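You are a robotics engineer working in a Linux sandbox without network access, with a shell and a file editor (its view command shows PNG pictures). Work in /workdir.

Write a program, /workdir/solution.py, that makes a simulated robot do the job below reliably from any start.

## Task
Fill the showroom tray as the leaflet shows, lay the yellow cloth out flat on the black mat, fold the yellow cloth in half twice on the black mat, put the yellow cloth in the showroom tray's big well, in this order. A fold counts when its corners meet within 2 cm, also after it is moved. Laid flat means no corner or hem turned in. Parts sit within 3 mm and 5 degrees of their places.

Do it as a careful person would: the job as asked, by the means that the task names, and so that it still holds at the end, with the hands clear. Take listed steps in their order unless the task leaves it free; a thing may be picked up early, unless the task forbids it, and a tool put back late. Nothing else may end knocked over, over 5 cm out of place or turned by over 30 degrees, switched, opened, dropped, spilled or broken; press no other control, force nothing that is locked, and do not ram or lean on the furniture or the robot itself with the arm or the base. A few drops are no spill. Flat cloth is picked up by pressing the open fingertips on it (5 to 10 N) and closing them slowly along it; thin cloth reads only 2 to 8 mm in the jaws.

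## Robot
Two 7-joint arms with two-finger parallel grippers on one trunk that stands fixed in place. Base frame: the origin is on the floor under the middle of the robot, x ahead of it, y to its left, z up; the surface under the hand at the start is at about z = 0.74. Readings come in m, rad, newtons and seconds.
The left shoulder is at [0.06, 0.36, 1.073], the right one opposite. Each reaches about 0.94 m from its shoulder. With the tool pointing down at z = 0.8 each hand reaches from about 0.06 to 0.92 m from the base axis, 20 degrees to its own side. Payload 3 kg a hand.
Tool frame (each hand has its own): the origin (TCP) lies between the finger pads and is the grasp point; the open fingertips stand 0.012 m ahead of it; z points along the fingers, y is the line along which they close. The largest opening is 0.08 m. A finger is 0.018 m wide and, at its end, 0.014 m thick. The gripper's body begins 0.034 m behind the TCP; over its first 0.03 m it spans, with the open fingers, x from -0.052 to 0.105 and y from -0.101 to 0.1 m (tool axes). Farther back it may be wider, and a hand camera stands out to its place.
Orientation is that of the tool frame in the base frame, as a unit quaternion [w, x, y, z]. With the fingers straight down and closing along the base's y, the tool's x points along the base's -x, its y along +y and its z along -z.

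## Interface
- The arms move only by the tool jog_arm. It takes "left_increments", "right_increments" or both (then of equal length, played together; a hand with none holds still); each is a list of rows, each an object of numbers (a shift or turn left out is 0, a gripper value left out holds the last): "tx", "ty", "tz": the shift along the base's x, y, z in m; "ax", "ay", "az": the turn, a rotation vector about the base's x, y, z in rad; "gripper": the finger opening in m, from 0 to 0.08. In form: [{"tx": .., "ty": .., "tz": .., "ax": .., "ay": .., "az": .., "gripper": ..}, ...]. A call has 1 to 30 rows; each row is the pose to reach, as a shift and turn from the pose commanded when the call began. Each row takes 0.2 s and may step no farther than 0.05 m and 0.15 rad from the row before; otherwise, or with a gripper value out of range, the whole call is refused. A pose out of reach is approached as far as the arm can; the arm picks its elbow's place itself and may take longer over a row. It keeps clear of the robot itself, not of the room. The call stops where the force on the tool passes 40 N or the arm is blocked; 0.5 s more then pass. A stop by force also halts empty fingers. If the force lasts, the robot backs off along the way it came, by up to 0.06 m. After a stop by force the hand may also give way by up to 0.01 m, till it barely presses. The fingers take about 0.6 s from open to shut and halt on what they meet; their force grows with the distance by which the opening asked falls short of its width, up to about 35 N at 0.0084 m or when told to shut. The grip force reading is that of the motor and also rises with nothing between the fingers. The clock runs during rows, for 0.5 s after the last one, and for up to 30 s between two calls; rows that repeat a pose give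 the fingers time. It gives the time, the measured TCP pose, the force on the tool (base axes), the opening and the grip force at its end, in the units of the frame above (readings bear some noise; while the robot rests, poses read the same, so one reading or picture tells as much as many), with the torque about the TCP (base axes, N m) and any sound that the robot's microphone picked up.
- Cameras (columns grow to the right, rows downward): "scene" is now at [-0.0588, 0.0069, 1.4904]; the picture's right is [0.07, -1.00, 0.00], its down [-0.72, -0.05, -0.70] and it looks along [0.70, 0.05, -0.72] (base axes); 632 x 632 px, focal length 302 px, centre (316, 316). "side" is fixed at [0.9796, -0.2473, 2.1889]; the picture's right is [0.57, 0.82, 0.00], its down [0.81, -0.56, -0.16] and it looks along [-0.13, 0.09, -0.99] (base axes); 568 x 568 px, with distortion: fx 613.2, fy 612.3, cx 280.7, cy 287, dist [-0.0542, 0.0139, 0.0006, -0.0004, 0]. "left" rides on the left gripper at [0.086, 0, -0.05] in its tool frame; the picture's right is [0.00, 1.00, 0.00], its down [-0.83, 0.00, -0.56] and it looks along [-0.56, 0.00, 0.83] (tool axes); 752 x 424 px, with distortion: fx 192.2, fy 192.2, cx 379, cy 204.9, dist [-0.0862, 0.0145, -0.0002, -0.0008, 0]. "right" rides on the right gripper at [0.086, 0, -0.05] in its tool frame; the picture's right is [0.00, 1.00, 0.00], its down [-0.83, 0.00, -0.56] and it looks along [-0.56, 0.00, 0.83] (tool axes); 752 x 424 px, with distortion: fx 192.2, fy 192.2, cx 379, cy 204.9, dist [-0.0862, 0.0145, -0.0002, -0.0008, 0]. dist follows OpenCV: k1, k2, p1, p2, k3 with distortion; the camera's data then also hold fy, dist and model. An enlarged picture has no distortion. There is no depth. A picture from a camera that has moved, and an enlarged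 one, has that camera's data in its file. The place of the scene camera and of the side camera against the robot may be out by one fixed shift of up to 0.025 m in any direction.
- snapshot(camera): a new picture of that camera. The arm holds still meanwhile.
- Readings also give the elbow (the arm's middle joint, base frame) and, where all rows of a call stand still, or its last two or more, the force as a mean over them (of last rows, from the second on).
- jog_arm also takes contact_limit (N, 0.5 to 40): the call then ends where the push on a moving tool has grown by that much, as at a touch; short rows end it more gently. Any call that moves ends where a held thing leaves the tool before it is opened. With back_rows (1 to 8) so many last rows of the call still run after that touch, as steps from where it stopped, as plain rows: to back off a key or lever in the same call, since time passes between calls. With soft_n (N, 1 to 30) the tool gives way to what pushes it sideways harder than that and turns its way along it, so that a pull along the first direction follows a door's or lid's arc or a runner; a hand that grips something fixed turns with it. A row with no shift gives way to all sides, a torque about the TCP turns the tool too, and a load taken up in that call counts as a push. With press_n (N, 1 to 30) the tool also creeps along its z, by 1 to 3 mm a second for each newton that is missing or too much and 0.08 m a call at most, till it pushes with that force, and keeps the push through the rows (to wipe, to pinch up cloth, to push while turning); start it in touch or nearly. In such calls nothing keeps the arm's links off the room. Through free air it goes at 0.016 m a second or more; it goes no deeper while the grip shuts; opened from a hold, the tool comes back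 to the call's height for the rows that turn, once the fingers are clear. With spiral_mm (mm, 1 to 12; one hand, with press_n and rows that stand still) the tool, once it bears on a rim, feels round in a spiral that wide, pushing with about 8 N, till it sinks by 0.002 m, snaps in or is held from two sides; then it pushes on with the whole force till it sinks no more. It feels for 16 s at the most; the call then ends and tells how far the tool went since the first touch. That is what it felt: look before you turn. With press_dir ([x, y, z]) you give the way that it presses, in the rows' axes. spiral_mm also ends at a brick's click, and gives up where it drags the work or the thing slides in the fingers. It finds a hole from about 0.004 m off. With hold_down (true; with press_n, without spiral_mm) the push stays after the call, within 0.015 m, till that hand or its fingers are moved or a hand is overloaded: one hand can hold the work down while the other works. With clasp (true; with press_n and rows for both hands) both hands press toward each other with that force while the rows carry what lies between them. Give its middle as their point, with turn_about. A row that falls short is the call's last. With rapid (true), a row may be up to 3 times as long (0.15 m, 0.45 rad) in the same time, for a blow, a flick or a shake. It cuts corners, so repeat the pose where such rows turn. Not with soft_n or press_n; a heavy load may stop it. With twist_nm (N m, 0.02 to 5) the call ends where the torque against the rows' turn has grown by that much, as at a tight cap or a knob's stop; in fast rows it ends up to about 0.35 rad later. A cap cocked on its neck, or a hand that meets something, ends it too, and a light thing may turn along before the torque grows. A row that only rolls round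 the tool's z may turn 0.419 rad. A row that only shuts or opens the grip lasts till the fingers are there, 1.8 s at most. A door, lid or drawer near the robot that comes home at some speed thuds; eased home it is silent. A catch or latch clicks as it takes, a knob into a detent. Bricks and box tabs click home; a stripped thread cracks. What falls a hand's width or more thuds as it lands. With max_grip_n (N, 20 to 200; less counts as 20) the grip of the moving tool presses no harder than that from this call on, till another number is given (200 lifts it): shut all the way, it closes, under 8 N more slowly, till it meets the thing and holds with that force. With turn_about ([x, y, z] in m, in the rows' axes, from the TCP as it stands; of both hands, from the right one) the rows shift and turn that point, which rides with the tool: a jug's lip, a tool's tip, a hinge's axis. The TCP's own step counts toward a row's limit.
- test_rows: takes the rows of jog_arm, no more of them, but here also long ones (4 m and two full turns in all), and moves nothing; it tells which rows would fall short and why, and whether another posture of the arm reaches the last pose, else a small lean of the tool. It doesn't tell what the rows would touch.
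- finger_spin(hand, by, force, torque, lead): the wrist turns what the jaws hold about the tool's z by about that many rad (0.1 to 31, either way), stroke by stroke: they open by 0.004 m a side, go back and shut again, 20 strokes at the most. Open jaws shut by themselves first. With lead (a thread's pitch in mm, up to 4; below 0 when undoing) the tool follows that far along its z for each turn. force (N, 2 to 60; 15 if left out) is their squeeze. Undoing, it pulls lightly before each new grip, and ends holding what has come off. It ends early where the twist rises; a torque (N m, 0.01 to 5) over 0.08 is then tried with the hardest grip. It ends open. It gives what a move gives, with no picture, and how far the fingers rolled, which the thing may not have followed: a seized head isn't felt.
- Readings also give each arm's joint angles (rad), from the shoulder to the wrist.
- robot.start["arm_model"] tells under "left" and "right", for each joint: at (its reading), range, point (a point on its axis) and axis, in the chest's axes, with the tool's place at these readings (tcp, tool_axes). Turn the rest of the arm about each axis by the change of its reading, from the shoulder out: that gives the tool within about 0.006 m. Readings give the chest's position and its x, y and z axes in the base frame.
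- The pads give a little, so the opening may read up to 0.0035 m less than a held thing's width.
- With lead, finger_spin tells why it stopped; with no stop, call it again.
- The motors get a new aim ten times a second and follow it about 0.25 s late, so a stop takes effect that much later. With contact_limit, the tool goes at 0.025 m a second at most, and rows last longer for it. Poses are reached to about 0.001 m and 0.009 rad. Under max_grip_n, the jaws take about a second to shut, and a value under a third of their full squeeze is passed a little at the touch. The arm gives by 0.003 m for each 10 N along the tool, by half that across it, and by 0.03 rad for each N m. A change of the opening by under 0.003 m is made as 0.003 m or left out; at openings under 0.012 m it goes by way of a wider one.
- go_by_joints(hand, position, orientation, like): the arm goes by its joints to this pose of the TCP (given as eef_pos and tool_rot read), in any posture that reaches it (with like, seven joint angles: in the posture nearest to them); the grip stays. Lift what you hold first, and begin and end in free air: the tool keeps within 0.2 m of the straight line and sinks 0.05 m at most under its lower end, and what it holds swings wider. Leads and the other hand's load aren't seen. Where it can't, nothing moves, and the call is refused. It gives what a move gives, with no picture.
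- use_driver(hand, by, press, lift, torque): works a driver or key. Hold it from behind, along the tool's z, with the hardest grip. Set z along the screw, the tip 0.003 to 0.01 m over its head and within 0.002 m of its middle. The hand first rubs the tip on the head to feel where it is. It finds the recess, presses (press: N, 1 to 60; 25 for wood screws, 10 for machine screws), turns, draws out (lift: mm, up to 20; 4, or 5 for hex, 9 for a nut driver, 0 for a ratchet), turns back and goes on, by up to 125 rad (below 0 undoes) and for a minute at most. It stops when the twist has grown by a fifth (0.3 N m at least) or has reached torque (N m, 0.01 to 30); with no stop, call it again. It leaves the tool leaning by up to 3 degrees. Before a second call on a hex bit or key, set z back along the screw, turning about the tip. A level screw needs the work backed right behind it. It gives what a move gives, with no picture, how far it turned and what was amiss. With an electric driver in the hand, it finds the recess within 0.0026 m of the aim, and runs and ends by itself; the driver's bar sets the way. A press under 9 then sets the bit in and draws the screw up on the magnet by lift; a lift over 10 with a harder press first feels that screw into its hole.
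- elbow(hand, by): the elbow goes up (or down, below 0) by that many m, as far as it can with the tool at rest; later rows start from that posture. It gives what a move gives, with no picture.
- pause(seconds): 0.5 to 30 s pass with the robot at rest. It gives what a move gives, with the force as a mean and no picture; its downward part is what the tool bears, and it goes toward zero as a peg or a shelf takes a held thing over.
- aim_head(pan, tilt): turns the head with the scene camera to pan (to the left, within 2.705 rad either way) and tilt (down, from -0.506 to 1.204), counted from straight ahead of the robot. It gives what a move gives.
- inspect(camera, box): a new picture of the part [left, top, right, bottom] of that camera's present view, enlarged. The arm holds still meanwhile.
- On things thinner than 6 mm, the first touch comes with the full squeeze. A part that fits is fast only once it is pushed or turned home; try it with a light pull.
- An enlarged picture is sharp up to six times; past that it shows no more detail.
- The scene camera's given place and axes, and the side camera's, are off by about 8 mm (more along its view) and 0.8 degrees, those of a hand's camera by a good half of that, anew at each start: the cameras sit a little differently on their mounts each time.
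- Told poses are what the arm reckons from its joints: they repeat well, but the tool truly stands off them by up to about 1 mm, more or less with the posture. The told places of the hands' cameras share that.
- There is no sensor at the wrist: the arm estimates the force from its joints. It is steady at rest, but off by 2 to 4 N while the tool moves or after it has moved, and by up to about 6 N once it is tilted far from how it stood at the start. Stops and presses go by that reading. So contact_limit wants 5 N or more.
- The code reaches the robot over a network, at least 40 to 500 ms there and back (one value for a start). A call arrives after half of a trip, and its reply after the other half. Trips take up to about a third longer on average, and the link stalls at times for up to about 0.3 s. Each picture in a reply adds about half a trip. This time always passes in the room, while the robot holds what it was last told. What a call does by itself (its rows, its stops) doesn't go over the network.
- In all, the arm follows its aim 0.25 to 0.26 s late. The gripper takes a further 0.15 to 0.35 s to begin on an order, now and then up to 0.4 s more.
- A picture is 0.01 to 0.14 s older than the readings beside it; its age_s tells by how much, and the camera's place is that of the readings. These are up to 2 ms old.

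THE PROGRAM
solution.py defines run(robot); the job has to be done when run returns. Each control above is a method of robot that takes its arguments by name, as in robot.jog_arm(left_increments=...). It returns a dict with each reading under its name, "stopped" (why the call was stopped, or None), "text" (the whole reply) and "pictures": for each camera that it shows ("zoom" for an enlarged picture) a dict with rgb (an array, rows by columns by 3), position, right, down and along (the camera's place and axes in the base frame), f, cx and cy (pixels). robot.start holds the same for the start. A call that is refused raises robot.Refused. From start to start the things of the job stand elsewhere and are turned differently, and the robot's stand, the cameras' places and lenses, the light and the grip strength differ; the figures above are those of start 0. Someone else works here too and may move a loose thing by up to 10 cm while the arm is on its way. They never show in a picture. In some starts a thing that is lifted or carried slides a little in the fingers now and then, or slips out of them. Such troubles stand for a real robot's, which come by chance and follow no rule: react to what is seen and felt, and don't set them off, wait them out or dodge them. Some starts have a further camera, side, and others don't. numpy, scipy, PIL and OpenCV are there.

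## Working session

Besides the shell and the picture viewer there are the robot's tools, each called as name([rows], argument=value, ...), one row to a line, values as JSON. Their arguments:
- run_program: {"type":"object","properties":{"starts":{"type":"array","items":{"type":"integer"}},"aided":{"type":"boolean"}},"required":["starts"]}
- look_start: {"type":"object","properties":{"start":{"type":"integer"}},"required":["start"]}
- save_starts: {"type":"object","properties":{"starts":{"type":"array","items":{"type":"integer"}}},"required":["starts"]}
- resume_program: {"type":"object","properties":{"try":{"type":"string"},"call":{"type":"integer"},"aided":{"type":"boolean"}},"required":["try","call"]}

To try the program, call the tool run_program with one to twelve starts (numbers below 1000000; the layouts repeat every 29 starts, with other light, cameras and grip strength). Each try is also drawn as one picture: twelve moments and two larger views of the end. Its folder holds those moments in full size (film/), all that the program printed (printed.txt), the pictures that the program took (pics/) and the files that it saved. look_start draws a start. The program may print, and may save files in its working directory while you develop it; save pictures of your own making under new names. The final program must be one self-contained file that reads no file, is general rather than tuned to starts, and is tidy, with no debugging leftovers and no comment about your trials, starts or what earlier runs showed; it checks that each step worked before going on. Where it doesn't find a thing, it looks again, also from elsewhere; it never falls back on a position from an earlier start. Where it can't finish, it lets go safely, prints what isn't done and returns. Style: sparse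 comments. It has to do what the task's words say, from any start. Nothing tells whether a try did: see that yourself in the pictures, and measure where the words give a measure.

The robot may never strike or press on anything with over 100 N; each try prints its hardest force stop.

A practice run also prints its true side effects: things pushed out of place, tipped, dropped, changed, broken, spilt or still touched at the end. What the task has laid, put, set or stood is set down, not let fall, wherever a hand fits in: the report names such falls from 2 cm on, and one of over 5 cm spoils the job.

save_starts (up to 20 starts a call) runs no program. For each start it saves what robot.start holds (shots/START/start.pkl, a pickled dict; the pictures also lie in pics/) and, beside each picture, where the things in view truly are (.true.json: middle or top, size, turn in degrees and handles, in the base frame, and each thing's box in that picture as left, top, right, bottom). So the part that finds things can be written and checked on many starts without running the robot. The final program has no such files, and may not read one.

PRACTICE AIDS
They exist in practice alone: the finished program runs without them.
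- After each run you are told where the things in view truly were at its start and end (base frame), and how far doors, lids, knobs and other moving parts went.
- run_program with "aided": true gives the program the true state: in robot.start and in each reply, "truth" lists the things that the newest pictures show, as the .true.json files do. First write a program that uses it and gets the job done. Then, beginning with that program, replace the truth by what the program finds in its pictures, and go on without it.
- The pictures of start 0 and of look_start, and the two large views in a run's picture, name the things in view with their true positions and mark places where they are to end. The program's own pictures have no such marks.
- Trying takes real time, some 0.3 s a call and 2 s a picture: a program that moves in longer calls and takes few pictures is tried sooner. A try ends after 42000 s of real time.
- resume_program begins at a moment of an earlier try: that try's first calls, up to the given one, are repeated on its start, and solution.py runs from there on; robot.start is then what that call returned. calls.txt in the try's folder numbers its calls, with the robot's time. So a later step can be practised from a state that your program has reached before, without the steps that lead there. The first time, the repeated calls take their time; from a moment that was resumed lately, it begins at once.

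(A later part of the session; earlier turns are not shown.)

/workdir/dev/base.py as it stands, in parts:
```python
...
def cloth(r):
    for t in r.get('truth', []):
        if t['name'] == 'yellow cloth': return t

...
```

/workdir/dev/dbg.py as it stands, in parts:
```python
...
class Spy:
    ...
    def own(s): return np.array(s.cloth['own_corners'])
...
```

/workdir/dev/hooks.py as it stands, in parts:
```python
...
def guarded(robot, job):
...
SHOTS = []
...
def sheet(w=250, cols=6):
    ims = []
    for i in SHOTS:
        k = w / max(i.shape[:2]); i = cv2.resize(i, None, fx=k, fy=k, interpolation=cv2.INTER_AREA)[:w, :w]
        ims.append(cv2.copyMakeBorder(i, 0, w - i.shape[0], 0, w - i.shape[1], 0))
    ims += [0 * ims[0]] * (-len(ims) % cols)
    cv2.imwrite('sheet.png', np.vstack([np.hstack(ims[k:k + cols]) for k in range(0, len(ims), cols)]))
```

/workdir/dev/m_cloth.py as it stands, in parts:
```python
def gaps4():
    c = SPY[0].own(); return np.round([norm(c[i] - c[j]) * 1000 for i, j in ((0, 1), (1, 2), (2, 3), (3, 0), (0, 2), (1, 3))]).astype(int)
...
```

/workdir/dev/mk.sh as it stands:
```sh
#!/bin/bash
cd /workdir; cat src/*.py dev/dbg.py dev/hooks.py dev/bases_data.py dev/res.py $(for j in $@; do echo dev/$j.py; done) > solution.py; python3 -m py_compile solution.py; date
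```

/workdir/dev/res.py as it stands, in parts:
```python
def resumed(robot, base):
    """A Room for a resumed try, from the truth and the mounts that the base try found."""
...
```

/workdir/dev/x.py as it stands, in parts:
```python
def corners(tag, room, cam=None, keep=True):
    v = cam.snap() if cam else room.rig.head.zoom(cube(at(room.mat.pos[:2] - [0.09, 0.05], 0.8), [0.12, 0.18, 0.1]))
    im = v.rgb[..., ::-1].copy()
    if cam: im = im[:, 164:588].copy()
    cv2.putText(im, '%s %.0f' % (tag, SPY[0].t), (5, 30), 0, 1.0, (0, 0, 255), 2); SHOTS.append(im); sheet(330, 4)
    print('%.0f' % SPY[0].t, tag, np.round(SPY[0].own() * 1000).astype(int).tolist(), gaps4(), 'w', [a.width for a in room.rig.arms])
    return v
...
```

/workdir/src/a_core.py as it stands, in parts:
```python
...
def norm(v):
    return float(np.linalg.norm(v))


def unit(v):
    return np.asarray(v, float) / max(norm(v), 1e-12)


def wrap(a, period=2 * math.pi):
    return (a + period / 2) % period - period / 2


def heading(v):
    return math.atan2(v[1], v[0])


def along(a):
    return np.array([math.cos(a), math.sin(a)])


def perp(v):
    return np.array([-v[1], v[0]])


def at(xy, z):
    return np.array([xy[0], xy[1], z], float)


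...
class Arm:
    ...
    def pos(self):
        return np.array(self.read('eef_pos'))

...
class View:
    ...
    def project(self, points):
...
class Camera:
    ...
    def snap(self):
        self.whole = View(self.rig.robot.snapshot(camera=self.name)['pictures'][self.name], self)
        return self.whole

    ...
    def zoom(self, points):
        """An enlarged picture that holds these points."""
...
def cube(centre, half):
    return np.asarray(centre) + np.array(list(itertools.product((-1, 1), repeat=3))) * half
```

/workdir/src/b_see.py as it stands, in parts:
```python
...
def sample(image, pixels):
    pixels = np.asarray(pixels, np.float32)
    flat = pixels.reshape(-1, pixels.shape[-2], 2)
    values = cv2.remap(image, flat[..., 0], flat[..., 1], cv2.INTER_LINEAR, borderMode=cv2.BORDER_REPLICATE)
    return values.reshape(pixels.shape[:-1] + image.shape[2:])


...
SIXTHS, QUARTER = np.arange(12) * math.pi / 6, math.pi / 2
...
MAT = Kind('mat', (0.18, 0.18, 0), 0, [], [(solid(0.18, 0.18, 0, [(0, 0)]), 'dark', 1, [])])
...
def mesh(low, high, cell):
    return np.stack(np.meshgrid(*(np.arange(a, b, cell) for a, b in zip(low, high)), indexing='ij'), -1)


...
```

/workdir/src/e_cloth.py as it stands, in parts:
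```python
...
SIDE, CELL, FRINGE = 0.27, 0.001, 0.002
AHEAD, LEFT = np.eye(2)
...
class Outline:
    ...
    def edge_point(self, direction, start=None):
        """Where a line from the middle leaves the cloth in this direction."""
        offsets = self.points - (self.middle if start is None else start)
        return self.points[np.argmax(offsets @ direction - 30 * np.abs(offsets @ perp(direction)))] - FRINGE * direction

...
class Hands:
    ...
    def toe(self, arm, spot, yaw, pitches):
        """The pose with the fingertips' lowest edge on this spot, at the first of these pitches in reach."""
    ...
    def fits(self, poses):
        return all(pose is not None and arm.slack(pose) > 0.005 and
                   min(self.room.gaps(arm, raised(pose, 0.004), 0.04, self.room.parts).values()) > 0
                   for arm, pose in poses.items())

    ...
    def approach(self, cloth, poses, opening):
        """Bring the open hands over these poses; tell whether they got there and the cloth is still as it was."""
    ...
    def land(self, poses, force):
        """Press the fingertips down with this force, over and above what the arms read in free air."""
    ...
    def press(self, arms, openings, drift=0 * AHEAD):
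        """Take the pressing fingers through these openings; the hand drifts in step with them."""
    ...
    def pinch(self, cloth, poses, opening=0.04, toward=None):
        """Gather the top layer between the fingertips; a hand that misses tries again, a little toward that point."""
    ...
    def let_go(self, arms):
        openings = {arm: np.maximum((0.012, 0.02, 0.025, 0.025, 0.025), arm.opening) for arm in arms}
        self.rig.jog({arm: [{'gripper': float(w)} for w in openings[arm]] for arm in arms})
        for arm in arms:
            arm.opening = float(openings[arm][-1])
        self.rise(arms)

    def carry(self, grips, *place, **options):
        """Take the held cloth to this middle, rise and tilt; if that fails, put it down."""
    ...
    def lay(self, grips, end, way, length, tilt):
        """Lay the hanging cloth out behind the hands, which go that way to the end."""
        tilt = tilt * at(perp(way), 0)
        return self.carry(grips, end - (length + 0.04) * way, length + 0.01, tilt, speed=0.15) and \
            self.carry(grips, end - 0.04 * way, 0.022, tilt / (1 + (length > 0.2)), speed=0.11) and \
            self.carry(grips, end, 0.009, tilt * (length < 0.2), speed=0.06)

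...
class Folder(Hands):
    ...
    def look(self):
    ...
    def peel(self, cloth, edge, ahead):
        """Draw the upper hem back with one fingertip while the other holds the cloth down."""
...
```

```bash
cd /workdir; cat src/d_tray.py
```

```text
# ---------------------------------------------------------------- filling the tray

PITCHES = np.array([0, 0.2, 0.35, 0.5, 0.65, 0.8])
IN_HAND = np.array([0.003, 0.0003, 0.003, 0.005, 0.01, 0.005])
FEELERS = 0.001 * np.array([(0, 0), (2.2, 0), (-2.2, 0), (0, 1.8), (0, -1.8), (4.4, 0), (-4.4, 0)])


def turns_of(kind):
    return np.arange(24) * math.pi / 12 if kind.round else np.arange(4) * math.pi / 2


def span(kind, turn):
    """Width between the jaws when the hand is turned by this against the thing."""
    core = kind.half[:2] - kind.radius
    return 0.019 if kind is BOTTLE else round(2 * (kind.radius + core @ np.abs(along(turn))[::-1]), 4)


def hold_poses(arm, kind, pos, yaw):
    """Hand poses for an upright thing, by turn and pitch; low things are held clear of the pockets' rims."""
    turn, pitch = np.meshgrid(turns_of(kind), PITCHES, indexing='ij')
    if kind.tall:
        ahead, rise = 0 * pitch, kind.half[2] - (0.012 if kind is PACK else 0.007) + 0 * pitch
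    else:
        ahead = 0.006 * pitch * np.cos(pitch) - TIP * np.sin(pitch)
        rise = kind.rim + 0.0008 - kind.half[2] + 0.009 * np.sin(pitch) + TIP * np.cos(pitch)
    yaw = yaw + turn
    return arm.unwrap(np.stack([pos[0] + ahead * np.cos(yaw), pos[1] + ahead * np.sin(yaw), pos[2] + rise,
                                yaw, pitch, 0 * yaw], -1))


def mismatch(part, goal):
    """Distance and turn of a part against its place."""
    period = {PACK: math.pi, WATCH: 2 * math.pi}.get(part.kind, 1e-9)
    return norm(part.pos - goal.pos), abs(wrap(part.yaw - goal.yaw, period))


def failures(failed, arm, poses):
    """How often this arm has already failed at about these poses."""
    return sum(np.linalg.norm((poses - pose) * [1, 1, 1, 0.03, 0.03, 0], axis=-1) < 0.012
               for other, pose in failed if other is arm)


class Holds:
    """The ways in which a hand may hold a part at one place: their merits, and the loose parts in their way."""

    def __init__(self, room, arm, part, place, skew, margin, failed):
        self.arm, self.part, self.place, self.skew = arm, part, place, skew
        self.poses = poses = hold_poses(arm, part.kind, place.pos, place.yaw + skew)
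        self.openings = np.array([span(part.kind, turn + skew) + margin for turn in turns_of(part.kind)])
        gaps = {}
        for opening in set(self.openings):
            rows = self.openings == opening
            for owner, gap in room.gaps(arm, poses[rows], opening, [p for p in room.parts if p is not part]).items():
                gaps.setdefault(owner, np.zeros(poses.shape[:2]))[rows] = gap.reshape(-1, len(PITCHES))
        slack = np.minimum(arm.slack(poses), arm.slack(raised(poses, 0.09)))
        slack[np.linalg.norm(poses[..., :2] - room.berth(room.rig.other(arm))[:2], axis=-1) < 0.26] = -1
        blocked = np.array([gap <= 0.002 for gap in gaps.values()])
        loose = np.array([owner is not None and not owner.placed for owner in gaps])
        nearest = np.where(blocked, 0.008, list(gaps.values())).min(0, initial=0.008)
        merit = nearest + 0.3 * np.minimum(slack, 0.03) - 0.006 * PITCHES
        merit -= 0.4 * failures(failed, arm, poses)
        self.merit = np.where((slack > 0.004) & ~blocked[~loose].any(0), merit, -np.inf)
        self.owners, self.blocked = [owner for owner, free in zip(gaps, loose) if free], np.moveaxis(blocked[loose], 0, -1)

    def ways(self, put=None):
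        """The best hold for each set of blockers, best first; with put, holds that serve at both places."""
        merit, blocked = self.merit[:, None], self.blocked[:, None]
        if put:
            index = np.arange(len(merit))
            alike = (index[:, None] - index) % {PACK: 2, WATCH: 4}.get(self.part.kind, 1) == 0
            swing = np.abs(self.poses[:, None, :, 3] - put.poses[..., 3])
            merit = np.where(alike[..., None], merit + put.merit - 0.001 * swing, -np.inf)
            blocked = blocked | put.blocked
        merit, ways = merit - blocked.sum(-1), {}
        for i, j, p in zip(*np.unravel_index(np.argsort(-merit, axis=None)[:np.isfinite(merit).sum()], merit.shape)):
            crowd = tuple(itertools.compress(self.owners, blocked[i, j, p]))
            if crowd not in ways:
                hands = [(self.arm, holds.poses[k, p], holds.openings[k]) for holds, k in ((self, i), (put, j)) if holds]
                width = span(self.part.kind, turns_of(self.part.kind)[i])
                ways[crowd] = Move(merit[i, j, p], crowd, hands, self.arm, self.part, width, self.skew, put and put.place)
            if not crowd:
                break
        return list(ways.values())

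    def free(self, put=None):
        return next((move for move in self.ways(put) if not move.crowd), None)


Move = collections.namedtuple('Move', 'merit crowd hands arm part width skew goal')


class Filler:
    def __init__(self, room):
        self.room, self.rig = room, room.rig
        tray = room.tray

        def place(kind, colour, xy):
            return Thing(kind, colour, tray.world(at(xy, kind.half[2])), tray.yaw - math.pi / 2)

        self.steps = [[place(CHARGER, 'blue', ring) for ring in RINGS[:4]],
                      [place(WATCH, colour, POCKETS[colour]) for colour in ORDER],
                      [place(PACK, colour, SLOTS[colour]) for colour in ORDER],
                      [place(BOTTLE, 'sky', RINGS[4])]]
        self.yard = cv2.convexHull(np.array([part.pos[:2] for part in room.parts], np.float32))
        self.failed, self.checked = [], None

    # -- planning

    def final(self, place):
        return any(place in step for step in self.steps)

    def holds(self, arm, part, place=None, skew=0):
        return Holds(self.room, arm, part, place or part, skew, 0.006 if self.final(place) else 0.011, self.failed)

    def grips(self, part):
        """The holds of both hands; askew to the part's sides only where no square one reaches it."""
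        for size in (0, 0.2, 0.4, 0.6) * (not part.fallen):
            found = [self.holds(arm, part, skew=skew) for arm in self.rig.arms[::-1] for skew in {size, -size}]
            found = [holds for holds in found if np.isfinite(holds.merit).any()]
            if found or part.kind.round:
                return found
        return []

    def spots(self, part):
        """Free places, the best first: the big well for tall parts, else roomy ones on the table."""
        room, height = self.room, part.kind.half[2]
        low, high = self.yard.min((0, 1)), self.yard.max((0, 1))
        spots = [at(xy, room.table + height) for xy in
                 itertools.product(np.arange(low[0], high[0], 0.02), np.arange(low[1], high[1], 0.02))
                 if cv2.pointPolygonTest(self.yard, tuple(map(float, xy)), True) > 0.01 and room.off_mat(xy) > 0.005]
        spots += list(room.tray.world(lattice((-0.055, 0), (-0.055, 0, 0.055), [height])))
        others = [other for other in room.parts if other is not part]

        def merit(spot):
            far = [(norm((other.pos - spot)[:2]), other) for other in others]
            if min(d for d, _ in far) < 0.048 or norm(spot - part.pos) < 0.005:
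                return -1
            clash = [d for d, other in far if not other.placed and other.kind.tall != part.kind.tall]
            return min(clash + [0.14]) + 0.3 * min(0.08, *(d for d, _ in far)) - 0.03 * norm(spot - part.pos) + \
                0.2 * (part.kind.tall and self.in_well(spot))

        return sorted((spot for spot in spots if merit(spot) > 0), key=merit, reverse=True)

    def in_well(self, pos):
        return np.abs((pos - self.room.tray.pos) @ self.room.tray.rot)[:2].max() < 0.085

    def aside(self, part, put=None, spared=()):
        """A move to a free spot, clear of the spared hand poses, from which the right hand gets the part (to put)."""
        right = self.rig.right
        yaws = [0.0] if part.kind.round else np.arange(0, math.pi * (1 + (part.kind is WATCH)), math.pi / 6)
        for take in self.grips(part):
            moves, tried = [], set()
            for rank, spot in enumerate(self.spots(part) if take.free() else []):
                for place in (Thing(part.kind, part.colour, spot, yaw) for yaw in yaws):
                    if any(self.room.gaps(hand, pose, opening, [place])[place][0] < 0.006
                           for hand, pose, opening in spared):
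                        continue
                    move = take.free(self.holds(take.arm, part, place, take.skew))
                    then = move and next(iter(self.holds(right, part, place).ways(put)), None)
                    if then and not (put and then.crowd):
                        moves.append(move._replace(merit=move.merit + max(then.merit, -0.01) - 0.0002 * rank))
                        tried.add(rank)
                if len(tried) >= (1 if self.in_well(spot) else 5):
                    break
            if moves:
                return max(moves, key=lambda move: move.merit)
        return None

    def clear(self, move, spared=(), depth=0):
        """A move that takes away one of the parts that block this one."""
        spared = [*spared, *move.hands]
        found = next(filter(None, (self.aside(blocker, spared=spared) for blocker in move.crowd)), None)
        if found or depth > 1:
            return found
        ways = [way for blocker in move.crowd for take in self.grips(blocker) for way in take.ways()
                if way.crowd and move.part not in way.crowd]
        ways = sorted(ways, key=lambda way: -way.merit)[:3]
        return next(filter(None, (self.clear(way, spared, depth + 1) for way in ways)), None)

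    def raising(self, part):
        """A move that stands a fallen part up; else one that lays it handier, or clears the way to it."""
        room, kind, top = self.room, part.kind, part.rot[:, 2]
        width = span(kind, QUARTER * (abs(part.rot[2, 0]) < 0.7))
        grip = at(part.pos + top * (kind.half[2] - 0.01), max(part.pos[2], room.floor(part.pos[:2]) + 0.017))
        others, spots, blocked = [other for other in room.parts if other is not part], self.spots(part), []
        holds = [(0, -0.35, QUARTER), (0, -0.2, QUARTER)] + [(flip, p, 0) for p in (0, 0.3, 0.55) for flip in (math.pi, 0)]
        for (flip, pitch, rise), arm in itertools.product(holds, self.rig.arms[::-1]):
            start, opening = arm.unwrap(np.r_[grip, heading(top) + flip, pitch, 0]), width + 0.011
            gaps = room.gaps(arm, start, opening, others)
            crowd = tuple(other for other in others if gaps[other][0] < 0.002)
            if min(arm.slack([start, raised(start, 0.09)])) < 0.004 or gaps[None][0] < 0.001 or \
                    failures(self.failed, arm, start) > 1:
                continue
            move = Move(0, crowd, [(arm, start, opening)], arm, part, width, 0, None)
            blocked += [move] * bool(crowd)
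            for spot, turn in itertools.product(spots * (not crowd), (0, 0.5, -0.3, 1.0)):
                yaw = arm.azimuth(spot) + arm.side * turn + (0 if rise else math.pi - flip)
                swing = tool_rot([yaw, pitch + rise, 0]) @ tool_rot(start[3:]).T
                goal = Thing(kind, part.colour, spot).rest(swing @ part.rot, room.floor(spot[:2]))
                end = arm.unwrap(np.r_[goal.pos + swing @ (grip - part.pos), yaw, pitch + rise, 0])
                roomy = rise or not self.in_well(spot) and all(norm(other.pos - spot) > 0.075 for other in others)
                if roomy and arm.slack(end) > 0.03 and not failures(self.failed, arm, end) and \
                        room.gap(arm, end, opening, others)[0] > 0.003:
                    move = move._replace(hands=[move.hands[0], (arm, end, opening)], goal=goal)
                    if self.carriage(move, start):
                        return move
        return next(filter(None, map(self.clear, blocked)), None)

    def plan(self, goals):
        right, options = self.rig.right, []
        for part in self.room.parts:
            goal = next((goal for goal in goals if (goal.kind, goal.colour) == (part.kind, part.colour)), None)
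            if goal and not part.placed and not part.fallen and (part.button_known or part.kind is not WATCH):
                put = self.holds(right, part, goal)
                options += [(way.merit, way, None) for way in self.holds(right, part).ways(put)]
                options += [(way.merit - 1.1 - 0.3 * (way.arm is not right), way, put) for take in self.grips(part)
                            for way in take.ways()]
                options += [(way.merit - 3, way, None) for way in put.ways() if way.crowd]
        for _, way, put in sorted(options, key=lambda option: -option[0])[:25]:
            move = self.clear(way) if way.crowd else self.aside(way.part, put) if put else way
            if move:
                return move
        moves = (self.aside(part) for part in self.room.parts
                 if part.kind.tall and not part.placed and not self.in_well(part.pos))
        return next((move for move in moves if move and self.in_well(move.goal.pos)), None)

    # -- looking

    def close_view(self, arm, part):
        return arm.camera.zoom(part.world(cube([0, 0, 0], part.kind.half + 0.012)))

    def read_button(self, watch):
        """Turn the watch head's frame so that its button is on the +x side."""
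        room, arm = self.room, self.rig.right
        room.park(self.rig.left)
        sights = sorted(((side, swing) for side in (0, math.pi) for swing in (0, 0.5, -0.5)),
                        key=lambda s: abs(s[1]) + 0.5 * math.cos(watch.yaw + sum(s) - arm.azimuth(watch.pos)))
        for side, swing in sights:
            eye = watch.pos + at(0.15 * along(watch.yaw + side + swing), 0.17)
            line = np.linspace(watch.pos, eye, 40)[:20]
            if any(box_gap((line - part.pos) @ part.rot, -part.kind.half, part.kind.half).min() < 0.01
                   for part in room.parts if part.kind.tall):
                continue
            if not room.aim(arm, watch.pos, [eye]):
                continue
            view, seen = self.close_view(arm, watch), copy.copy(watch)
            others = [part for part in room.parts if part is not watch]
            fit([seen], [view], others, reaches=(0.005, 0.003, 0.002, 0.001, 0.001))
            if seen.support < 0.4:
                return False
            side = button_side(view, seen, others)
            if side:
                watch.rot, watch.button_known = seen.rot @ rot_z(math.pi * (side < 0)), True
                return True
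        return True

    def strays(self, arm):
        """The loose parts that the hand's camera should show, but that are no longer where they were."""
        room, view, gone = self.room, arm.camera.snap(), []
        for part in room.parts:
            others = [other for other in room.parts if other is not part]
            pixels = view.project(part.world(part.kind.skin))
            if part.placed or norm(part.pos - view.eye) > 0.3 or not view.sees(pixels, 5).all() or \
                    sample(hidden_mask(view, part, others), pixels).mean() > 0.25:
                continue
            for close in (False, True):
                seen = copy.copy(part)
                fit([seen], [self.close_view(arm, part) if close else view], others, reaches=(0.004, 0.002, 0.001))
                if seen.support > 0.2 and norm(seen.pos - part.pos) < 0.006:
                    break
            else:
                gone.append(part)
        return gone

    def refind(self, parts):
        room = self.room
        room.parts = [part for part in room.parts if part not in parts]
        missing = room.survey([(part.kind, part.colour) for part in parts], [part.pos[:2] for part in parts])
        if missing:
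            raise Trouble('not found: ' + ', '.join(str(Thing(kind, colour, UP)) for kind, colour in missing))

    # -- moving

    def carriage(self, move, start):
        """The lowest free way for the part, held at this pose, to its goal."""
        room, part, load = self.room, move.part, copy.copy(move.part)
        rot = tool_rot(start[3:])
        load.pos, load.rot = (part.pos - start[:3]) @ rot, rot.T @ part.rot
        _, end, opening = move.hands[1]
        heights = room.table + end[2] - room.floor(move.goal.pos[:2]) + np.array([0.02, 0.028, 0.037, 0.048, 0.07, 0.1])
        return room.route(move.arm, start, end, heights, opening, [other for other in room.parts if other is not part], load)

    def take(self, move):
        """Grip the part; tell the way to its goal if that worked."""
        room, arm, part = self.room, move.arm, move.part
        _, pose, opening = move.hands[0]
        way = self.carriage(move, pose)
        if not way or not room.travel(arm, level(pose, room.table + 0.105), opening):
            note('no way', bool(way))
            self.failed += [(arm, pose), (arm, move.hands[1][1])][:2 - bool(way)]
            return None
        gone = [] if self.checked is part else self.strays(arm)
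        before, others = copy.copy(part), [other for other in room.parts if other is not part]
        fit([part], [self.close_view(arm, part)], others, reaches=(0.006, 0.004, 0.002, 0.001, 0.001))
        self.checked = part if gone else None
        if part.support < 0.35 or gone:
            note('gone', *gone, part.support)
            self.refind(set(gone) | ({part} if part.support < 0.35 else set()))
            return None
        turn = part.rot @ before.rot.T
        if norm(part.pos - before.pos) > 0.003 or abs(heading(turn[:, 0])) > 0.1:
            note('moved', part.pos - before.pos)
            return None
        pose = np.r_[part.pos + turn @ (pose[:3] - before.pos), pose[3] + heading(turn[:, 0]), pose[4:]]
        if arm.go(level(pose, arm.pos[2] - 0.004), pose, speed=0.05, contact_limit=8):
            arm.grip(0.0, rows=1, max_grip_n=25)
            if move.width - 0.005 < arm.width < opening - 0.008:
                return [level(pose, way[0][2]), *way[1:]]
            note('bad grip', arm.width)
        self.let_go(arm, opening)
        self.failed.append((arm, pose))
        self.refind([part])
        return None

    def let_go(self, arm, opening):
        arm.grip(opening, rows=3)
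        for _ in range(3):
            if arm.go(raised(arm.pose, 0.02), level(arm.pose, max(self.room.table + 0.115, arm.pos[2] + 0.03)), speed=0.12):
                break

    def lower(self, arm, part, goal):
        """Bring the held part down into its place; tell how often it met a rim first, or None if it stays on it."""
        seen, pose = copy.copy(part), arm.pose
        fit([seen], [self.close_view(arm, part)], play=IN_HAND, frame=arm.rot,
            reaches=(0.008, 0.006, 0.004, 0.002, 0.001, 0.001))
        note('in hand', part, seen, arm)
        slide = (seen.pos - part.pos) * (seen.support > 0.35)
        slide = slide * ramp(np.array([norm(slide[:2])] * 2 + [abs(slide[2])]), 0.0012, 0.0025)
        offset = (part.pos + slide - arm.pos) @ arm.rot * [1, 0, 1]
        for misses, feeler in enumerate(FEELERS if self.final(goal) else FEELERS[:1]):
            pose[:3] = goal.pos - tool_rot(pose[3:]) @ offset + rot_z(pose[3]) @ at(feeler, 0)
            above = raised(pose, part.kind.rim + 0.003)
            if misses:
                arm.go(level(arm.pose, max(arm.pos[2] + 0.002, above[2])), speed=0.03)
            if arm.go(level(pose, max(arm.pos[2] - 0.003, above[2])), above, speed=0.05, contact_limit=8):
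                arm.go(pose, speed=0.012, contact_limit=6)
            note('lowered', part, arm.pos - pose[:3], arm.read('ft_force'))
            if arm.lost or arm.pos[2] - pose[2] < 0.55 * part.kind.rim or not self.final(goal):
                return misses
        return None

    def carry(self, arm, part, way):
        """Take the held part along this way; tell whether it got there."""
        width, offset, turn = arm.width, (part.pos - arm.pos) @ arm.rot, arm.rot.T @ part.rot
        arrived = arm.go(way[0], speed=0.05) and arm.go(*way[1:], speed=0.06 if part.kind.tall else 0.11)
        part.pos, part.rot, part.sunk = arm.pos + arm.rot @ offset, arm.rot @ turn, 0.0
        if not arrived and not arm.lost and arm.width > width - 0.005:
            arm.go(raised(arm.pose, self.room.table + part.kind.half[2] - part.pos[2]), speed=0.03, contact_limit=7)
        return arrived and arm.width > width - 0.005

    def follow_tray(self, measured=None):
        riders = [part for part in self.room.parts if part is not measured and self.room.off_tray(part.pos[:2]) < 0]
        self.room.follow_tray(riders + [goal for step in self.steps for goal in step])

    def make(self, move):
        room, arm, part, goal = self.room, move.arm, move.part, move.goal
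        way = self.take(move)
        if not way:
            return
        origin, opening, misses = copy.copy(part), max(arm.width + 0.008, move.hands[1][2]), None
        for place, stops in ((goal, way), (origin, way[::-1])):
            if not self.carry(arm, part, stops):
                note('carry failed', part, arm.width, self.rig.last['stopped'])
                self.failed += [(arm, move.hands[1][1])] * (not arm.lost)
                self.let_go(arm, move.hands[0][2])
                self.refind([part])
                return
            before = arm.pos
            misses = self.lower(arm, part, place)
            if misses is not None:
                break
            part.pos = part.pos + arm.pos - before
        self.let_go(arm, opening)
        part.pos, part.rot = place.pos.copy(), place.rot @ rot_z(move.skew / 2)
        part.sunk = (room.tray.pos[2] + part.kind.rim + 0.001) * self.final(place)
        fit([part], [self.close_view(arm, part)], room.parts, reaches=(0.006, 0.005, 0.003, 0.002, 0.001, 0.001))
        note('set down', part, place, mismatch(part, place))
        if self.final(goal) and (misses or mismatch(part, goal)[0] > 0.002):
            self.follow_tray(part)
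        off, turned = mismatch(part, goal)
        if part.support < 0.3:
            self.refind([part])
        elif self.final(goal) and off < 0.0027 and turned < 0.075:
            part.placed = goal

    def unseated(self):
        """The placed parts that a look from above no longer shows in their places."""
        room, gone = self.room, []
        self.follow_tray()
        views = [view for spot in ((0.17, -0.04), (0, -0.12))
                 for view in room.look_down(self.rig.right, room.tray.world(at(spot, 0))[:2], 0.14, 0.26)]
        for part in room.parts:
            seen = copy.copy(part)
            fit([seen], views, [other for other in room.parts if other is not part], reaches=(0.004, 0.002, 0.001))
            note('check', seen, part.placed)
            if seen.support < 0.25 or mismatch(seen, part.placed)[0] > 0.004:
                gone.append(part)
        return gone

    def next_move(self, goals):
        fallen = [part for part in self.room.parts if part.fallen]
        if fallen:
            move = next(filter(None, map(self.raising, fallen)), None) or self.plan(goals)
        elif goals[0].kind is WATCH:
            watches = [part for part in self.room.parts if part.kind is WATCH and not part.placed]
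            if not any(watch.button_known for watch in watches):
                lost = [watch for watch in watches if not self.read_button(watch)]
                if lost:
                    return self.refind(lost)
            move = self.plan(goals) or self.aside(watches[0])
        else:
            move = self.plan(goals)
        if move is None:
            raise Trouble(f'no way to get at the {goals[0]}')
        return move

    def fill(self):
        for _ in range(40):
            filled = [part.placed for part in self.room.parts]
            goals = next(filter(None, ([goal for goal in step if goal not in filled] for step in self.steps)), None)
            if not goals:
                gone = self.unseated()
                if not gone:
                    return
                self.refind(gone)
                continue
            move = self.next_move(goals)
            if move:
                self.room.park(self.rig.other(move.arm))
                note('move', move)
                self.make(move)
        raise Trouble('the tray is not filled')
```

```bash
cd /workdir; cp src/e_cloth.py dev/e_cloth_048.txt; cat > dev/y.py <<'EOF'

K = dict(over=0.005, side=0.005, peel=False, open2=0.04, drag=0.04, trace=True, spot=0.0, pitch=-0.3, inside=0.004, tilt=0.2)
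def trace(tag, F, c=None, cam=None):
    arm = F.rig.right
    v = cam.snap() if cam else F.rig.head.zoom(cube(at(F.grips([arm])[0] + [0.03, 0.0] if c is None else c, 0.8), [0.08, 0.14, 0.09]))
    im = v.rgb[..., ::-1].copy()
    if cam: im = im[:, 164:588].copy()
    cv2.putText(im, '%s %.0f' % (tag, SPY[0].t), (5, 30), 0, 1.0, (0, 0, 255), 2); SHOTS.append(im); sheet()
    print('%.0f' % SPY[0].t, '  ', tag, np.round(SPY[0].own() * 1000).astype(int).tolist(), 'max', gaps4().max())
def fold1(F, cloth):
    near_right, far_right, far_left, near_left = cloth.corners
    across = unit(far_left + near_left - far_right - near_right)
    middles = (far_left + near_left) / 2, (far_right + near_right) / 2
    poses = {}
    for arm, middle in zip(F.rig.arms, middles):
        spot = cloth.edge_point(arm.side * across, middle) - arm.side * 0.008 * across
        spot += perp(across) * ((middle - spot) @ perp(across) - K['over'])
        poses[arm] = F.toe(arm, spot, heading(arm.side * across), (0, -0.15, -0.3, -0.35))
    assert F.fits(poses) and F.pinch(cloth, poses)
    middle, grips = F.grips(poses)
    end = np.array([F.room.mat.pos[0] - MAT.half[0] + 0.02, F.home[1]])
    square = {arm: (arm.side * norm(offset) * LEFT, np.array([arm.side * QUARTER, angles[1], 0])) for arm, (offset, angles) in grips.items()}
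    F.folds, F.where = 1, end + 0.07 * AHEAD
    if F.carry(grips, middle, 0.145, speed=0.12) and F.lay(square, end, -AHEAD, SIDE / 2, 0.3): F.let_go(poses)
def hem_shot(F, cloth):
    p = cloth.edge_point(AHEAD); v = F.rig.left.camera.zoom(cube(at(p, 0.745), [0.03, 0.06, 0]))
    g = mesh(p - 0.06, p + 0.06, 0.0003)[::-1, ::-1]; im = sample(v.rgb, v.project(np.dstack([g, np.full(g.shape[:2], 0.744)])))[..., ::-1].copy(); SHOTS.append(im); sheet()
def fold2(F, cloth):
    left, right = F.rig.arms
    near_right, far_right, far_left, near_left = cloth.corners
    ahead = -perp(unit(far_left + near_left - far_right - near_right))
    middle, yaw = cloth.corners.mean(0) + K['side'] * perp(ahead), heading(ahead)
    if K['peel']: F.peel(cloth, cloth.edge_point(ahead, middle), ahead); cloth = F.look()
    hem, fold = cloth.edge_point(ahead, middle), cloth.edge_point(-ahead, middle)
    poses = {left: F.toe(left, hem - K['inside'] * ahead, yaw, (K['pitch'], -0.15)), right: F.toe(right, fold + 0.004 * ahead, yaw, (0.5, 0.65))}
    print('fits', F.fits(poses))
    assert F.pinch(None, poses, K['open2'])
    middle, grips = F.grips(poses)
    assert F.carry(grips, middle, 0.035, speed=0.1); trace('35', F, cam=left.camera)
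    end = np.array([middle[0], max(0.14, F.room.mat.pos[1] - MAT.half[1] + 0.02)]); way = -perp(ahead); tilt = K['tilt'] * at(perp(way), 0); L = SIDE / 2
    F.folds, F.where = 2, end + 0.07 * LEFT
    assert F.carry(grips, middle, 0.145, speed=0.1)
    for back, rise, speed in ((L + K['drag'], L + 0.01, 0.15), (0.7 * L + K['drag'], 0.7 * L + 0.014, 0.11), (K['drag'], 0.022, 0.11), (0, 0.009, 0.06)):
        assert F.carry(grips, end - back * way, rise, tilt, speed=speed)
        if K['trace']: trace('lay', F)
    F.let_go(poses)
def stow2(F, cloth):
    arm, tray = F.rig.right, F.room.tray
    near_right, far_right, far_left, near_left = cloth.corners
    inward = unit(far_left + near_left - far_right - near_right); mid = cloth.middle - K['spot'] * perp(inward)
    edge, opening = cloth.edge_point(-inward, mid), 0.04
    poses = {arm: F.toe(arm, edge + 0.008 * inward, heading(inward) + QUARTER, (0,))}
    print('stow pose', poses[arm], F.fits(poses))
    assert F.approach(None, poses, opening) and F.land(poses, 5.5)
    F.press(poses, np.r_[np.arange(opening, 0, -0.005)[1:], 0, 0, 0], -inward / 2); F.rise(poses, 0.012); print('  width', arm.width); trace('held', F, cam=arm.camera)
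    middle, grips = F.grips([arm]); way = -along(tray.yaw)
    turned = {arm: (0 * way, arm.angles + [wrap(heading(way) - heading(-inward)), 0, 0])}
    end, floor = tray.pos[:2] + 0.06 * way + K['spot'] * perp(way), tray.pos[2] - F.surface; F.where = tray.pos[:2]
    tilt = K['tilt'] * at(perp(way), 0)
    assert F.carry(grips, middle, 0.05, speed=0.05); trace('up', F)
    assert F.carry(grips, middle, 0.17, speed=0.08)
    for back, rise, speed in ((0.175, 0.16, 0.12), (0.16, 0.125, 0.08), (0.04, 0.03, 0.08), (0, 0.012, 0.06)):
        assert F.carry(turned, end - back * way, floor + rise, tilt, speed=speed)
        if K['trace']: trace('stow', F)
    F.let_go([arm])
def base_of(robot): return {882: 125, 870: 132, 809: 116, 958: 118, 813: 131}[int(robot.start['time_s'])]
def job(robot):
    room = resumed(robot, base_of(robot)); F = Folder(room); F.where = F.home; F.fronts = [room.mat.pos[0] - 0.22]
    fold1(F, F.look()); cloth = F.look(); hem_shot(F, cloth); trace('strip', F, F.where)
    fold2(F, cloth); cloth = F.look(); trace('packet', F, F.where)
    stow2(F, cloth); F.look(); trace('end', F, F.where)
def run(robot): guarded(robot, job)
EOF
dev/mk.sh m_cloth y; cat dev/r.sh
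```

```text
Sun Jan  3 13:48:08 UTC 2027
#!/bin/bash
cd /workdir; date; r=$(ls -d runs/* | tail -1); echo $r; grep -v 'as much as was asked' $r/log.txt | cut -c1-200; tail -n 1 $r/calls.txt; cp $r/sheet.png tmp/m1.png
```

resume_program(try="048_start125", call=450, aided=true)

```text
start 125: the program ran to its end; ended at 996 s after 60 calls; force stops 0; side effects: none; picture: runs/049_start125/film.png
truly, at the start (base frame, m): small cleaner bottle middle [0.73, -0.048, 0.78], turned -48.0 degrees; round watch charger middle [0.648, -0.053, 0.746], turned 93.0 degrees; green watch head middle [0.708, -0.19, 0.745], turned -86.0 degrees; green strap pack middle [0.847, -0.052, 0.772], turned -18.0 degrees; round watch charger middle [0.608, -0.191, 0.746], turned 22.0 degrees; purple watch head middle [0.811, -0.186, 0.745], turned 3.0 degrees; purple strap pack middle [0.695, 0.028, 0.772], turned -106.0 degrees; round watch charger middle [0.636, -0.11, 0.746], turned 170.0 degrees; orange watch head middle [0.758, -0.118, 0.745], turned -154.0 degrees; orange strap pack middle [0.759, -0.207, 0.772], turned -94.0 degrees; round watch charger middle [0.572, -0.1, 0.746], turned 0.0 degrees; red watch head middle [0.854, -0.114, 0.745], turned 129.0 degrees; red strap pack middle [0.594, 0.017, 0.772], turned -64.0 degrees; yellow cloth middle [0.724, 0.243, 0.76], its own corners [[0.724, 0.34, 0.743], [0.71, 0.249, 0.743], [0.711, 0.106, 0.743], [0.654, 0.266, 0.744]], 28% lying open; black mat top [0.73, 0.24, 0.742], turned -90.0 degrees; showroom tray's big well top [0.638, -0.335, 0.748], turned -90.0 degrees
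truly, at the end (base frame, m): small cleaner bottle middle [0.848, -0.475, 0.788], turned -48.0 degrees; round watch charger middle [0.848, -0.425, 0.754], turned 3.0 degrees; green watch head middle [0.77, -0.282, 0.753], turned -90.0 degrees; green strap pack middle [0.574, -0.469, 0.78], turned -90.0 degrees; round watch charger middle [0.848, -0.275, 0.754], turned 22.0 degrees; purple watch head middle [0.77, -0.345, 0.753], turned -90.0 degrees; purple strap pack middle [0.618, -0.47, 0.78], turned -90.0 degrees; round watch charger middle [0.848, -0.375, 0.754], turned -85.0 degrees; orange watch head middle [0.77, -0.406, 0.753], turned -90.0 degrees; orange strap pack middle [0.662, -0.471, 0.78], turned -90.0 degrees; round watch charger middle [0.849, -0.324, 0.754], turned 30.0 degrees; red watch head middle [0.77, -0.467, 0.753], turned -91.0 degrees; red strap pack middle [0.706, -0.471, 0.78], turned -90.0 degrees; yellow cloth middle [0.599, 0.216, 0.75], its own corners [[0.701, 0.254, 0.744], [0.693, 0.26, 0.744], [0.537, 0.242, 0.741], [0.565, 0.313, 0.743]], 34% lying open; black mat top [0.73, 0.24, 0.742], turned -90.0 degrees; showroom tray's big well top [0.638, -0.335, 0.748], turned -90.0 degrees
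AssertionError()
```

```bash
cd /workdir; r=runs/$(ls runs | tail -1); echo $r; grep -v 'as much as was asked' $r/log.txt | cut -c1-170; cp $r/sheet.png tmp/m1.png
```

```text
runs/049_start125
883 LOOK f0 105% at [699 209] sides [273 274 272 268] diag [387 382] dent 0 bulge 6 | open 0.98 gaps [271 274 268 272 386 381] top 0.748
    pinched 0.0022 0.002 | 7:7.9/-0.2,5.5/0.7
930 LOOK f1 54% at [628 207] sides [135 281 135 275] diag [308 310] dent 2 bulge 9 | open 0.51 gaps [274   5 275   4 279 270] top 0.751
930    strip [[693, 346, 744], [693, 72, 743], [692, 67, 743], [693, 342, 743]] max 279
fits True
    pinched 0.002 0.0018 | 7:7.1/0.4,6.7/0.4
951    35 [[698, 324, 743], [695, 97, 743], [680, 76, 743], [690, 341, 743]] max 265
955    lay [[691, 335, 764], [692, 305, 762], [539, 244, 741], [615, 302, 743]] max 179
957    lay [[694, 308, 743], [690, 287, 743], [539, 244, 741], [615, 302, 743]] max 168
960    lay [[699, 295, 743], [689, 293, 744], [539, 244, 741], [611, 304, 743]] max 168
962    lay [[697, 260, 744], [692, 261, 744], [537, 242, 741], [566, 313, 743]] max 161
974 LOOK f2 36% at [611 210] sides [136 134 189 150] diag [182 243] dent 0 bulge 38 | open 0.34 gaps [  5 156  77 141 161 137] top 0.779
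974    packet [[697, 260, 743], [692, 260, 743], [537, 242, 741], [566, 313, 743]] max 161
stow pose [ 0.6243  0.1338  0.7554 -2.9654  0.      0.    ] True
  width 0.0
990    held [[701, 254, 744], [693, 260, 744], [537, 242, 741], [565, 313, 743]] max 164
992   carry failed None 0.0
Traceback (most recent call last):
  File "solution.py", line 2191, in guarded
    end = job(robot)
  File "solution.py", line 2340, in job
    stow2(F, cloth); F.look(); trace('end', F, F.where)
    ~~~~~^^^^^^^^^^
  File "solution.py", line 2329, in stow2
    assert F.carry(grips, middle, 0.05, speed=0.05); trace('up', F)
           ~~~~~~~^^^^^^^^^^^^^^^^^^^^^^^^^^^^^^^^^
AssertionError
```

View /workdir/tmp/m1.png

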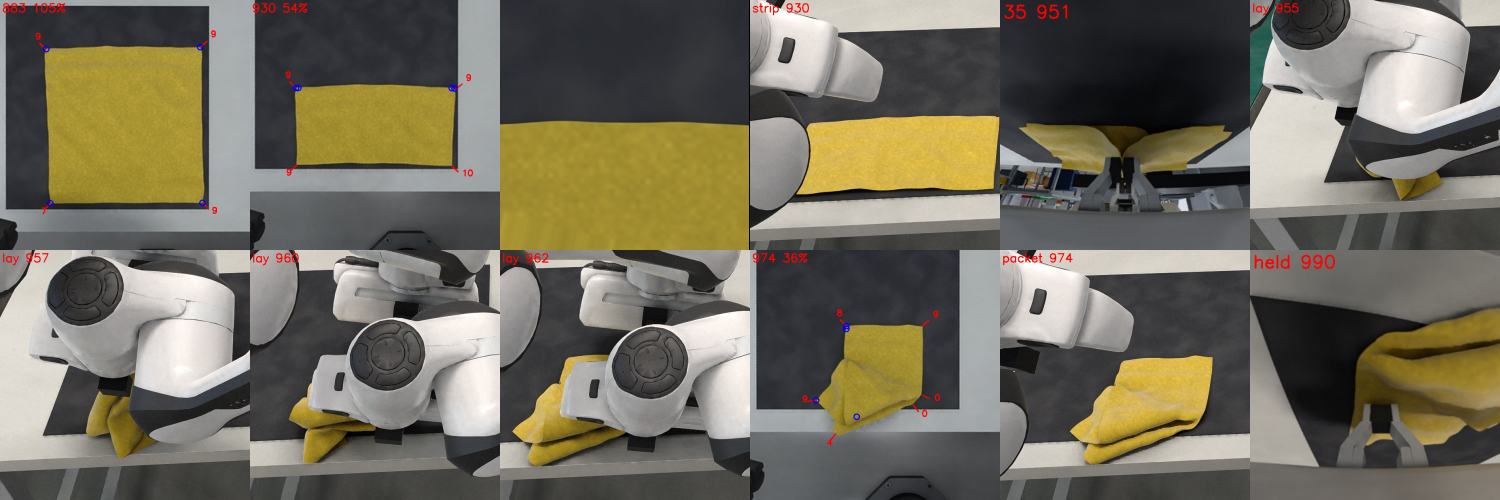

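```bash
cd /workdir; ls dev runs | tr '\n' ' '; for r in runs/03[0-9]_* runs/04[0-4]_* runs/046_*; do [ -f $r/log.txt ] && echo "== $r $(wc -l < $r/log.txt): $(grep -i 'width\|pinch\| w ' $r/log.txt | tail -n 3 | cut -c1-110 | tr '\n' '|')"; done | cut -c1-300 | tail -n 32; grep -n 'inspect' runs/049_start125/calls.txt | head -5
```

```text
dev: addbase.py b.sh base.py bases.py bases_data.py c1.py c10.py c11.py c12.py c13.py c14.py c15.py c16.py c17.py c18.py c19.py c2.py c20.py c3.py c4.py c5.py c6.py c7.py c8.py c9.py callat.py cl.py crop.py dbg.py e1.py e10.py e2.py e3.py e4.py e5.py e6.py e7.py e8.py e9.py e_cloth_045.txt e_cloth_048.txt e_cloth_old.txt exp.py heaps.py hooks.py k1.py k2.py k3.py last.sh m_cloth.py m_fall.py m_tray.py mk.sh mont.py off.py own.py pairs.py r.sh reach.py res.py summ.py t1.py t10.py t11.py t12.py t13.py t14.py t15.py t16.py t17.py t18.py t19.py t2.py t20.py t21.py t22.py t3.py t4.py t5.py t6.py t7.py t8.py t9.py truth.py v1.py vw.py x.py y.py  runs: 003_start0 004_start0 005_start0 006_start16 006_start24 007_start24 008_start24 009_start24 010_start24 011_start24 012_start24 013_start24 014_start0 015_start31 015_start32 015_start34 015_start37 015_start40 015_start45 015_start53 015_start57 016_start20 017_start36 017_start39 017_start44 017_start46 017_start49 017_start60 018_start65 018_start68 018_start73 018_start75 018_start89 019_start62 019_start70 019_start73 019_start80 019_start89 020_start62 020_start64 020_start80 021_start70 022_start70 023_start70 024_start70 025_start70 026_start70 027_start70 028_start70 029_start70 030_start75 031_start75 032_start75 033_start75 034_start75 035_start75 036_start75 037_start75 038_start75 039_start75 040_start75 041_start75 042_start75 043_start75 044_start75 045_start100 045_start101 045_start102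 045_start103 045_start104 045_start105 046_start101 047_start102 048_start116 048_start117 048_start118 048_start119 048_start122 048_start123 048_start125 048_start126 048_start131 048_start132 048_start139 048_start141 049_start125 == runs/030_start75 11: 
== runs/031_start75 6: pinch True 0.0018 0.002 [0.6746 0.2104 0.7675] [0.7185 0.0839 0.7655]|640 taut [[714, 149, 792], [722, -39, 799], [676, -75, 1030], [692, 152, 1042]] 0.11 w [0.0018, 0.002]|
== runs/032_start75 21: 750 mid [[712, 222, 743], [702, 217, 795], [620, 16, 745], [641, 81, 747]] 0.27 w [0.002, 0.0]|pinch True 0.0018|794 mid [[705, 235, 913], [671, 248, 868], [697, 151, 748], [645, 215, 764]] 0.14 w [0.0018, 0.025]|
== runs/033_start75 8: pinch True 0.0013 0.0018 [0.5841 0.1397 0.7659] [ 0.593  -0.074   0.7638]|697 taut [[718, 209, 798], [689, -44, 818], [692, -50, 1010], [700, 186, 1007]] 0.09 w [0.0013, 0.0018]|
== runs/034_start75 15: 
== runs/035_start75 12: 832 mid [[728, 331, 762], [718, 63, 767], [718, 53, 763], [717, 323, 765]] 0.08 w [0.002, 0.0018]|pinch True 0.0016|882 mid [[729, 176, 763], [715, 168, 764], [654, 59, 743], [626, 281, 746]] 0.24 w [0.0016, 0.0248]|
== runs/036_start75 9: FR omega 15 z 0.7555 0.7557 w 0.0016 0.0016|mid open 10 wide z 0.7558 0.7558 w 0.005 0.0022|mid fold 7 z 0.7552 0.7554 w 0.0014 0.0013|
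== runs/037_start75 12: fold .06 w 0.0|doze z 0.7575 0.7584 w 0.0013 [-0.05, -0.41, 0.07]|open .1 w 0.0013|
== runs/038_start75 14: toe w 0.002|854 toe [[758, 189, 751], [735, -20, 742], [758, -21, 741], [753, 201, 743]] 0.46 w [0.002, 0.0248]|table z 0.7563 0.7549 w 0.0016 0.0|
== runs/039_start75 24: 859 x [[729, 312, 747], [727, 41, 743], [726, 33, 743], [727, 308, 743]] 0.5 w [0.0799, 0.0248]|
== runs/040_start75 13: pinch True 0.0018 0.0016 [-0.0003  0.0002  0.0128] [ 0.0001 -0.0009  0.0126]|872 pinched [[710, 311, 748], [701, 76, 743], [696, 55, 743], [699, 324, 743]] 0.48 w [0.0018, 0.0016]|876 up [[703, 203, 763], [693, 182, 768], [616, 138, 743], [540, 230, 741]] 0.16 w [0.0018, 0.00
== runs/041_start75 10: pinch True 0.0022 0.0016 [-0.0001  0.0002  0.013 ] [0.0002 0.001  0.0122]|889 pinched [[707, 311, 747], [699, 76, 744], [705, 67, 743], [709, 310, 743]] 0.44 w [0.0022, 0.0016]|893 up [[698, 210, 767], [690, 179, 772], [695, 177, 760], [699, 202, 762]] 0.09 w [0.0022, 0.0016]
== runs/042_start75 10: corner w 0.0027|959 hang [[637, 97, 855], [619, 99, 838], [623, 81, 842], [634, 92, 849]] 0.11 w [0.0797, 0.0027]|
== runs/043_start75 106: 664   pinched 0.0036 0.0018|
== runs/044_start75 137: 1623   pinched 0.0041 0.007|1683   pinched 0.005 0.0029|1736   pinched 0.002 0.002|
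== runs/046_start101 14: 836 up [[696, 175, 762], [689, 192, 786], [689, 155, 766], [699, 155, 762]] [30 42 11 20 22 45] w [0.0024, 0.0|843 laid [[699, 218, 743], [701, 205, 746], [691, 210, 743], [701, 216, 743]] [13 12 12  3 11 11] w [0.0024, 0|857 end [[698, 219, 743], [701, 206, 746], [691, 210,
11:11 21.7 s inspect
13:13 25.4 s inspect
15:15 28.9 s inspect
17:17 30.6 s inspect
19:19 34.5 s inspect
```

```bash
cd /workdir; for n in 036 037 038; do echo == $n; cut -c1-150 runs/${n}_start75/log.txt; done; ls -t dev/c*.py | head -12 | tr '\n' ' '; grep -l 'omega' dev/*.py; sed -n 1,60p $(grep -l 'omega' dev/c*.py | head -1) | cut -c1-220; tail -n 62 runs/049_start125/calls.txt | grep inspect
```

```text
== 036
FL edge 10 z 0.7556 0.7557 w 0.002 0.002
873.7 FL edge 10 [[728, 297, 771], [765, 77, 743], [725, 34, 743], [728, 306, 743]] 0.49 0.801
FR omega 15 z 0.7555 0.7557 w 0.0016 0.0016
896.7 FR omega 15 [[739, 308, 744], [759, 58, 763], [727, 34, 743], [731, 305, 743]] 0.51 0.782
mid open 10 wide z 0.7558 0.7558 w 0.005 0.0022
931.3 mid open 10 wide [[770, 269, 743], [778, 103, 743], [727, 34, 743], [733, 302, 743]] 0.5 0.784
mid fold 7 z 0.7552 0.7554 w 0.0014 0.0013
953.9 mid fold 7 [[739, 292, 743], [765, 64, 743], [724, 35, 743], [709, 302, 743]] 0.5 0.788
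978.3 end [[747, 297, 743], [765, 64, 743], [724, 35, 743], [717, 308, 743]] 0.51 0.761
== 037
doze z 0.7558 0.7557 w 0.0022 [0.09, 0.0, 0.28]
left .05 w 0.0022
873.7 left .05 [[729, 277, 764], [726, 42, 744], [726, 33, 743], [727, 296, 743]] 0.49 0.778
doze z 0.7595 0.757 w 0.0038 [-0.61, -0.2, -0.08]
right .2 w 0.0014
901.2 right .2 [[743, 276, 747], [728, 63, 764], [731, 48, 743], [729, 318, 743]] 0.5 0.767
doze z 0.7563 0.7554 w 0.0 [0.13, 0.06, 0.13]
fold .06 w 0.0
924.1 fold .06 [[742, 286, 748], [729, 53, 744], [731, 46, 743], [729, 318, 743]] 0.49 0.759
doze z 0.7575 0.7584 w 0.0013 [-0.05, -0.41, 0.07]
open .1 w 0.0013
946.0 open .1 [[727, 286, 748], [718, 58, 744], [721, 49, 743], [720, 314, 743]] 0.51 0.773
== 038
rect [0.7139 0.0855] [0.2873 0.0047] [-0.0046  0.2775]
pinch True 0.002 0.002
812 mid [[734, 220, 762], [723, -43, 783], [735, -42, 751], [723, 225, 766]] 0.11 w [0.002, 0.002]
[264.  34. 268.  13. 262. 269.]
832.9 fold1 [[728, 222, 752], [709, -48, 741], [740, -45, 741], [723, 229, 743]] 0.52 0.756
[271.  31. 275.  12. 267. 277.]
far [0.734  0.0885]
toe [0.0006 0.0006 0.0005] 0.002
toe w 0.002
853.9 toe [[758, 189, 751], [735, -20, 742], [758, -21, 741], [753, 201, 743]] 0.46 0.796
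854 toe [[758, 189, 751], [735, -20, 742], [758, -21, 741], [753, 201, 743]] 0.46 w [0.002, 0.0248]
table z 0.7563 0.7549 w 0.0016 0.0
886.9 table [[751, 208, 747], [719, -53, 741], [752, -38, 741], [753, 204, 743]] 0.49 0.756
910.7 end [[751, 208, 747], [727, -36, 741], [755, -32, 741], [753, 204, 743]] 0.48 0.761
dev/callat.py dev/c20.py dev/cl.py dev/c19.py dev/c18.py dev/c17.py dev/c16.py dev/c15.py dev/c14.py dev/c13.py dev/c12.py dev/c11.py dev/c14.py

def job(robot):
    room = resumed(robot, 75); rig = room.rig; L, R = rig.arms; H = Hands(room); H.where = np.array([0.66, 0.17])
    probe(H, L, 'FL edge 10', (0.716, 0.297), [0, 1], 0.05, 10)
    probe(H, L, 'FR omega 15', (0.716, 0.068), [0, 1], 0.04, 15)
    probe(H, L, 'mid open 10 wide', (0.72, 0.17), [0, 1], 0.07, 10, 0.003)
    probe(H, L, 'mid fold 7', (0.6, 0.17), [0, 1], 0.04, 7)
    o = both('end', H)
def run(robot): guarded(robot, job)
450 882.0 s inspect
453 883.8 s inspect
471 930.2 s inspect
472 930.7 s inspect
474 931.5 s inspect
486 955.1 s inspect
488 956.8 s inspect
490 959.8 s inspect
492 961.8 s inspect
498 974.6 s inspect
499 975.1 s inspect
```

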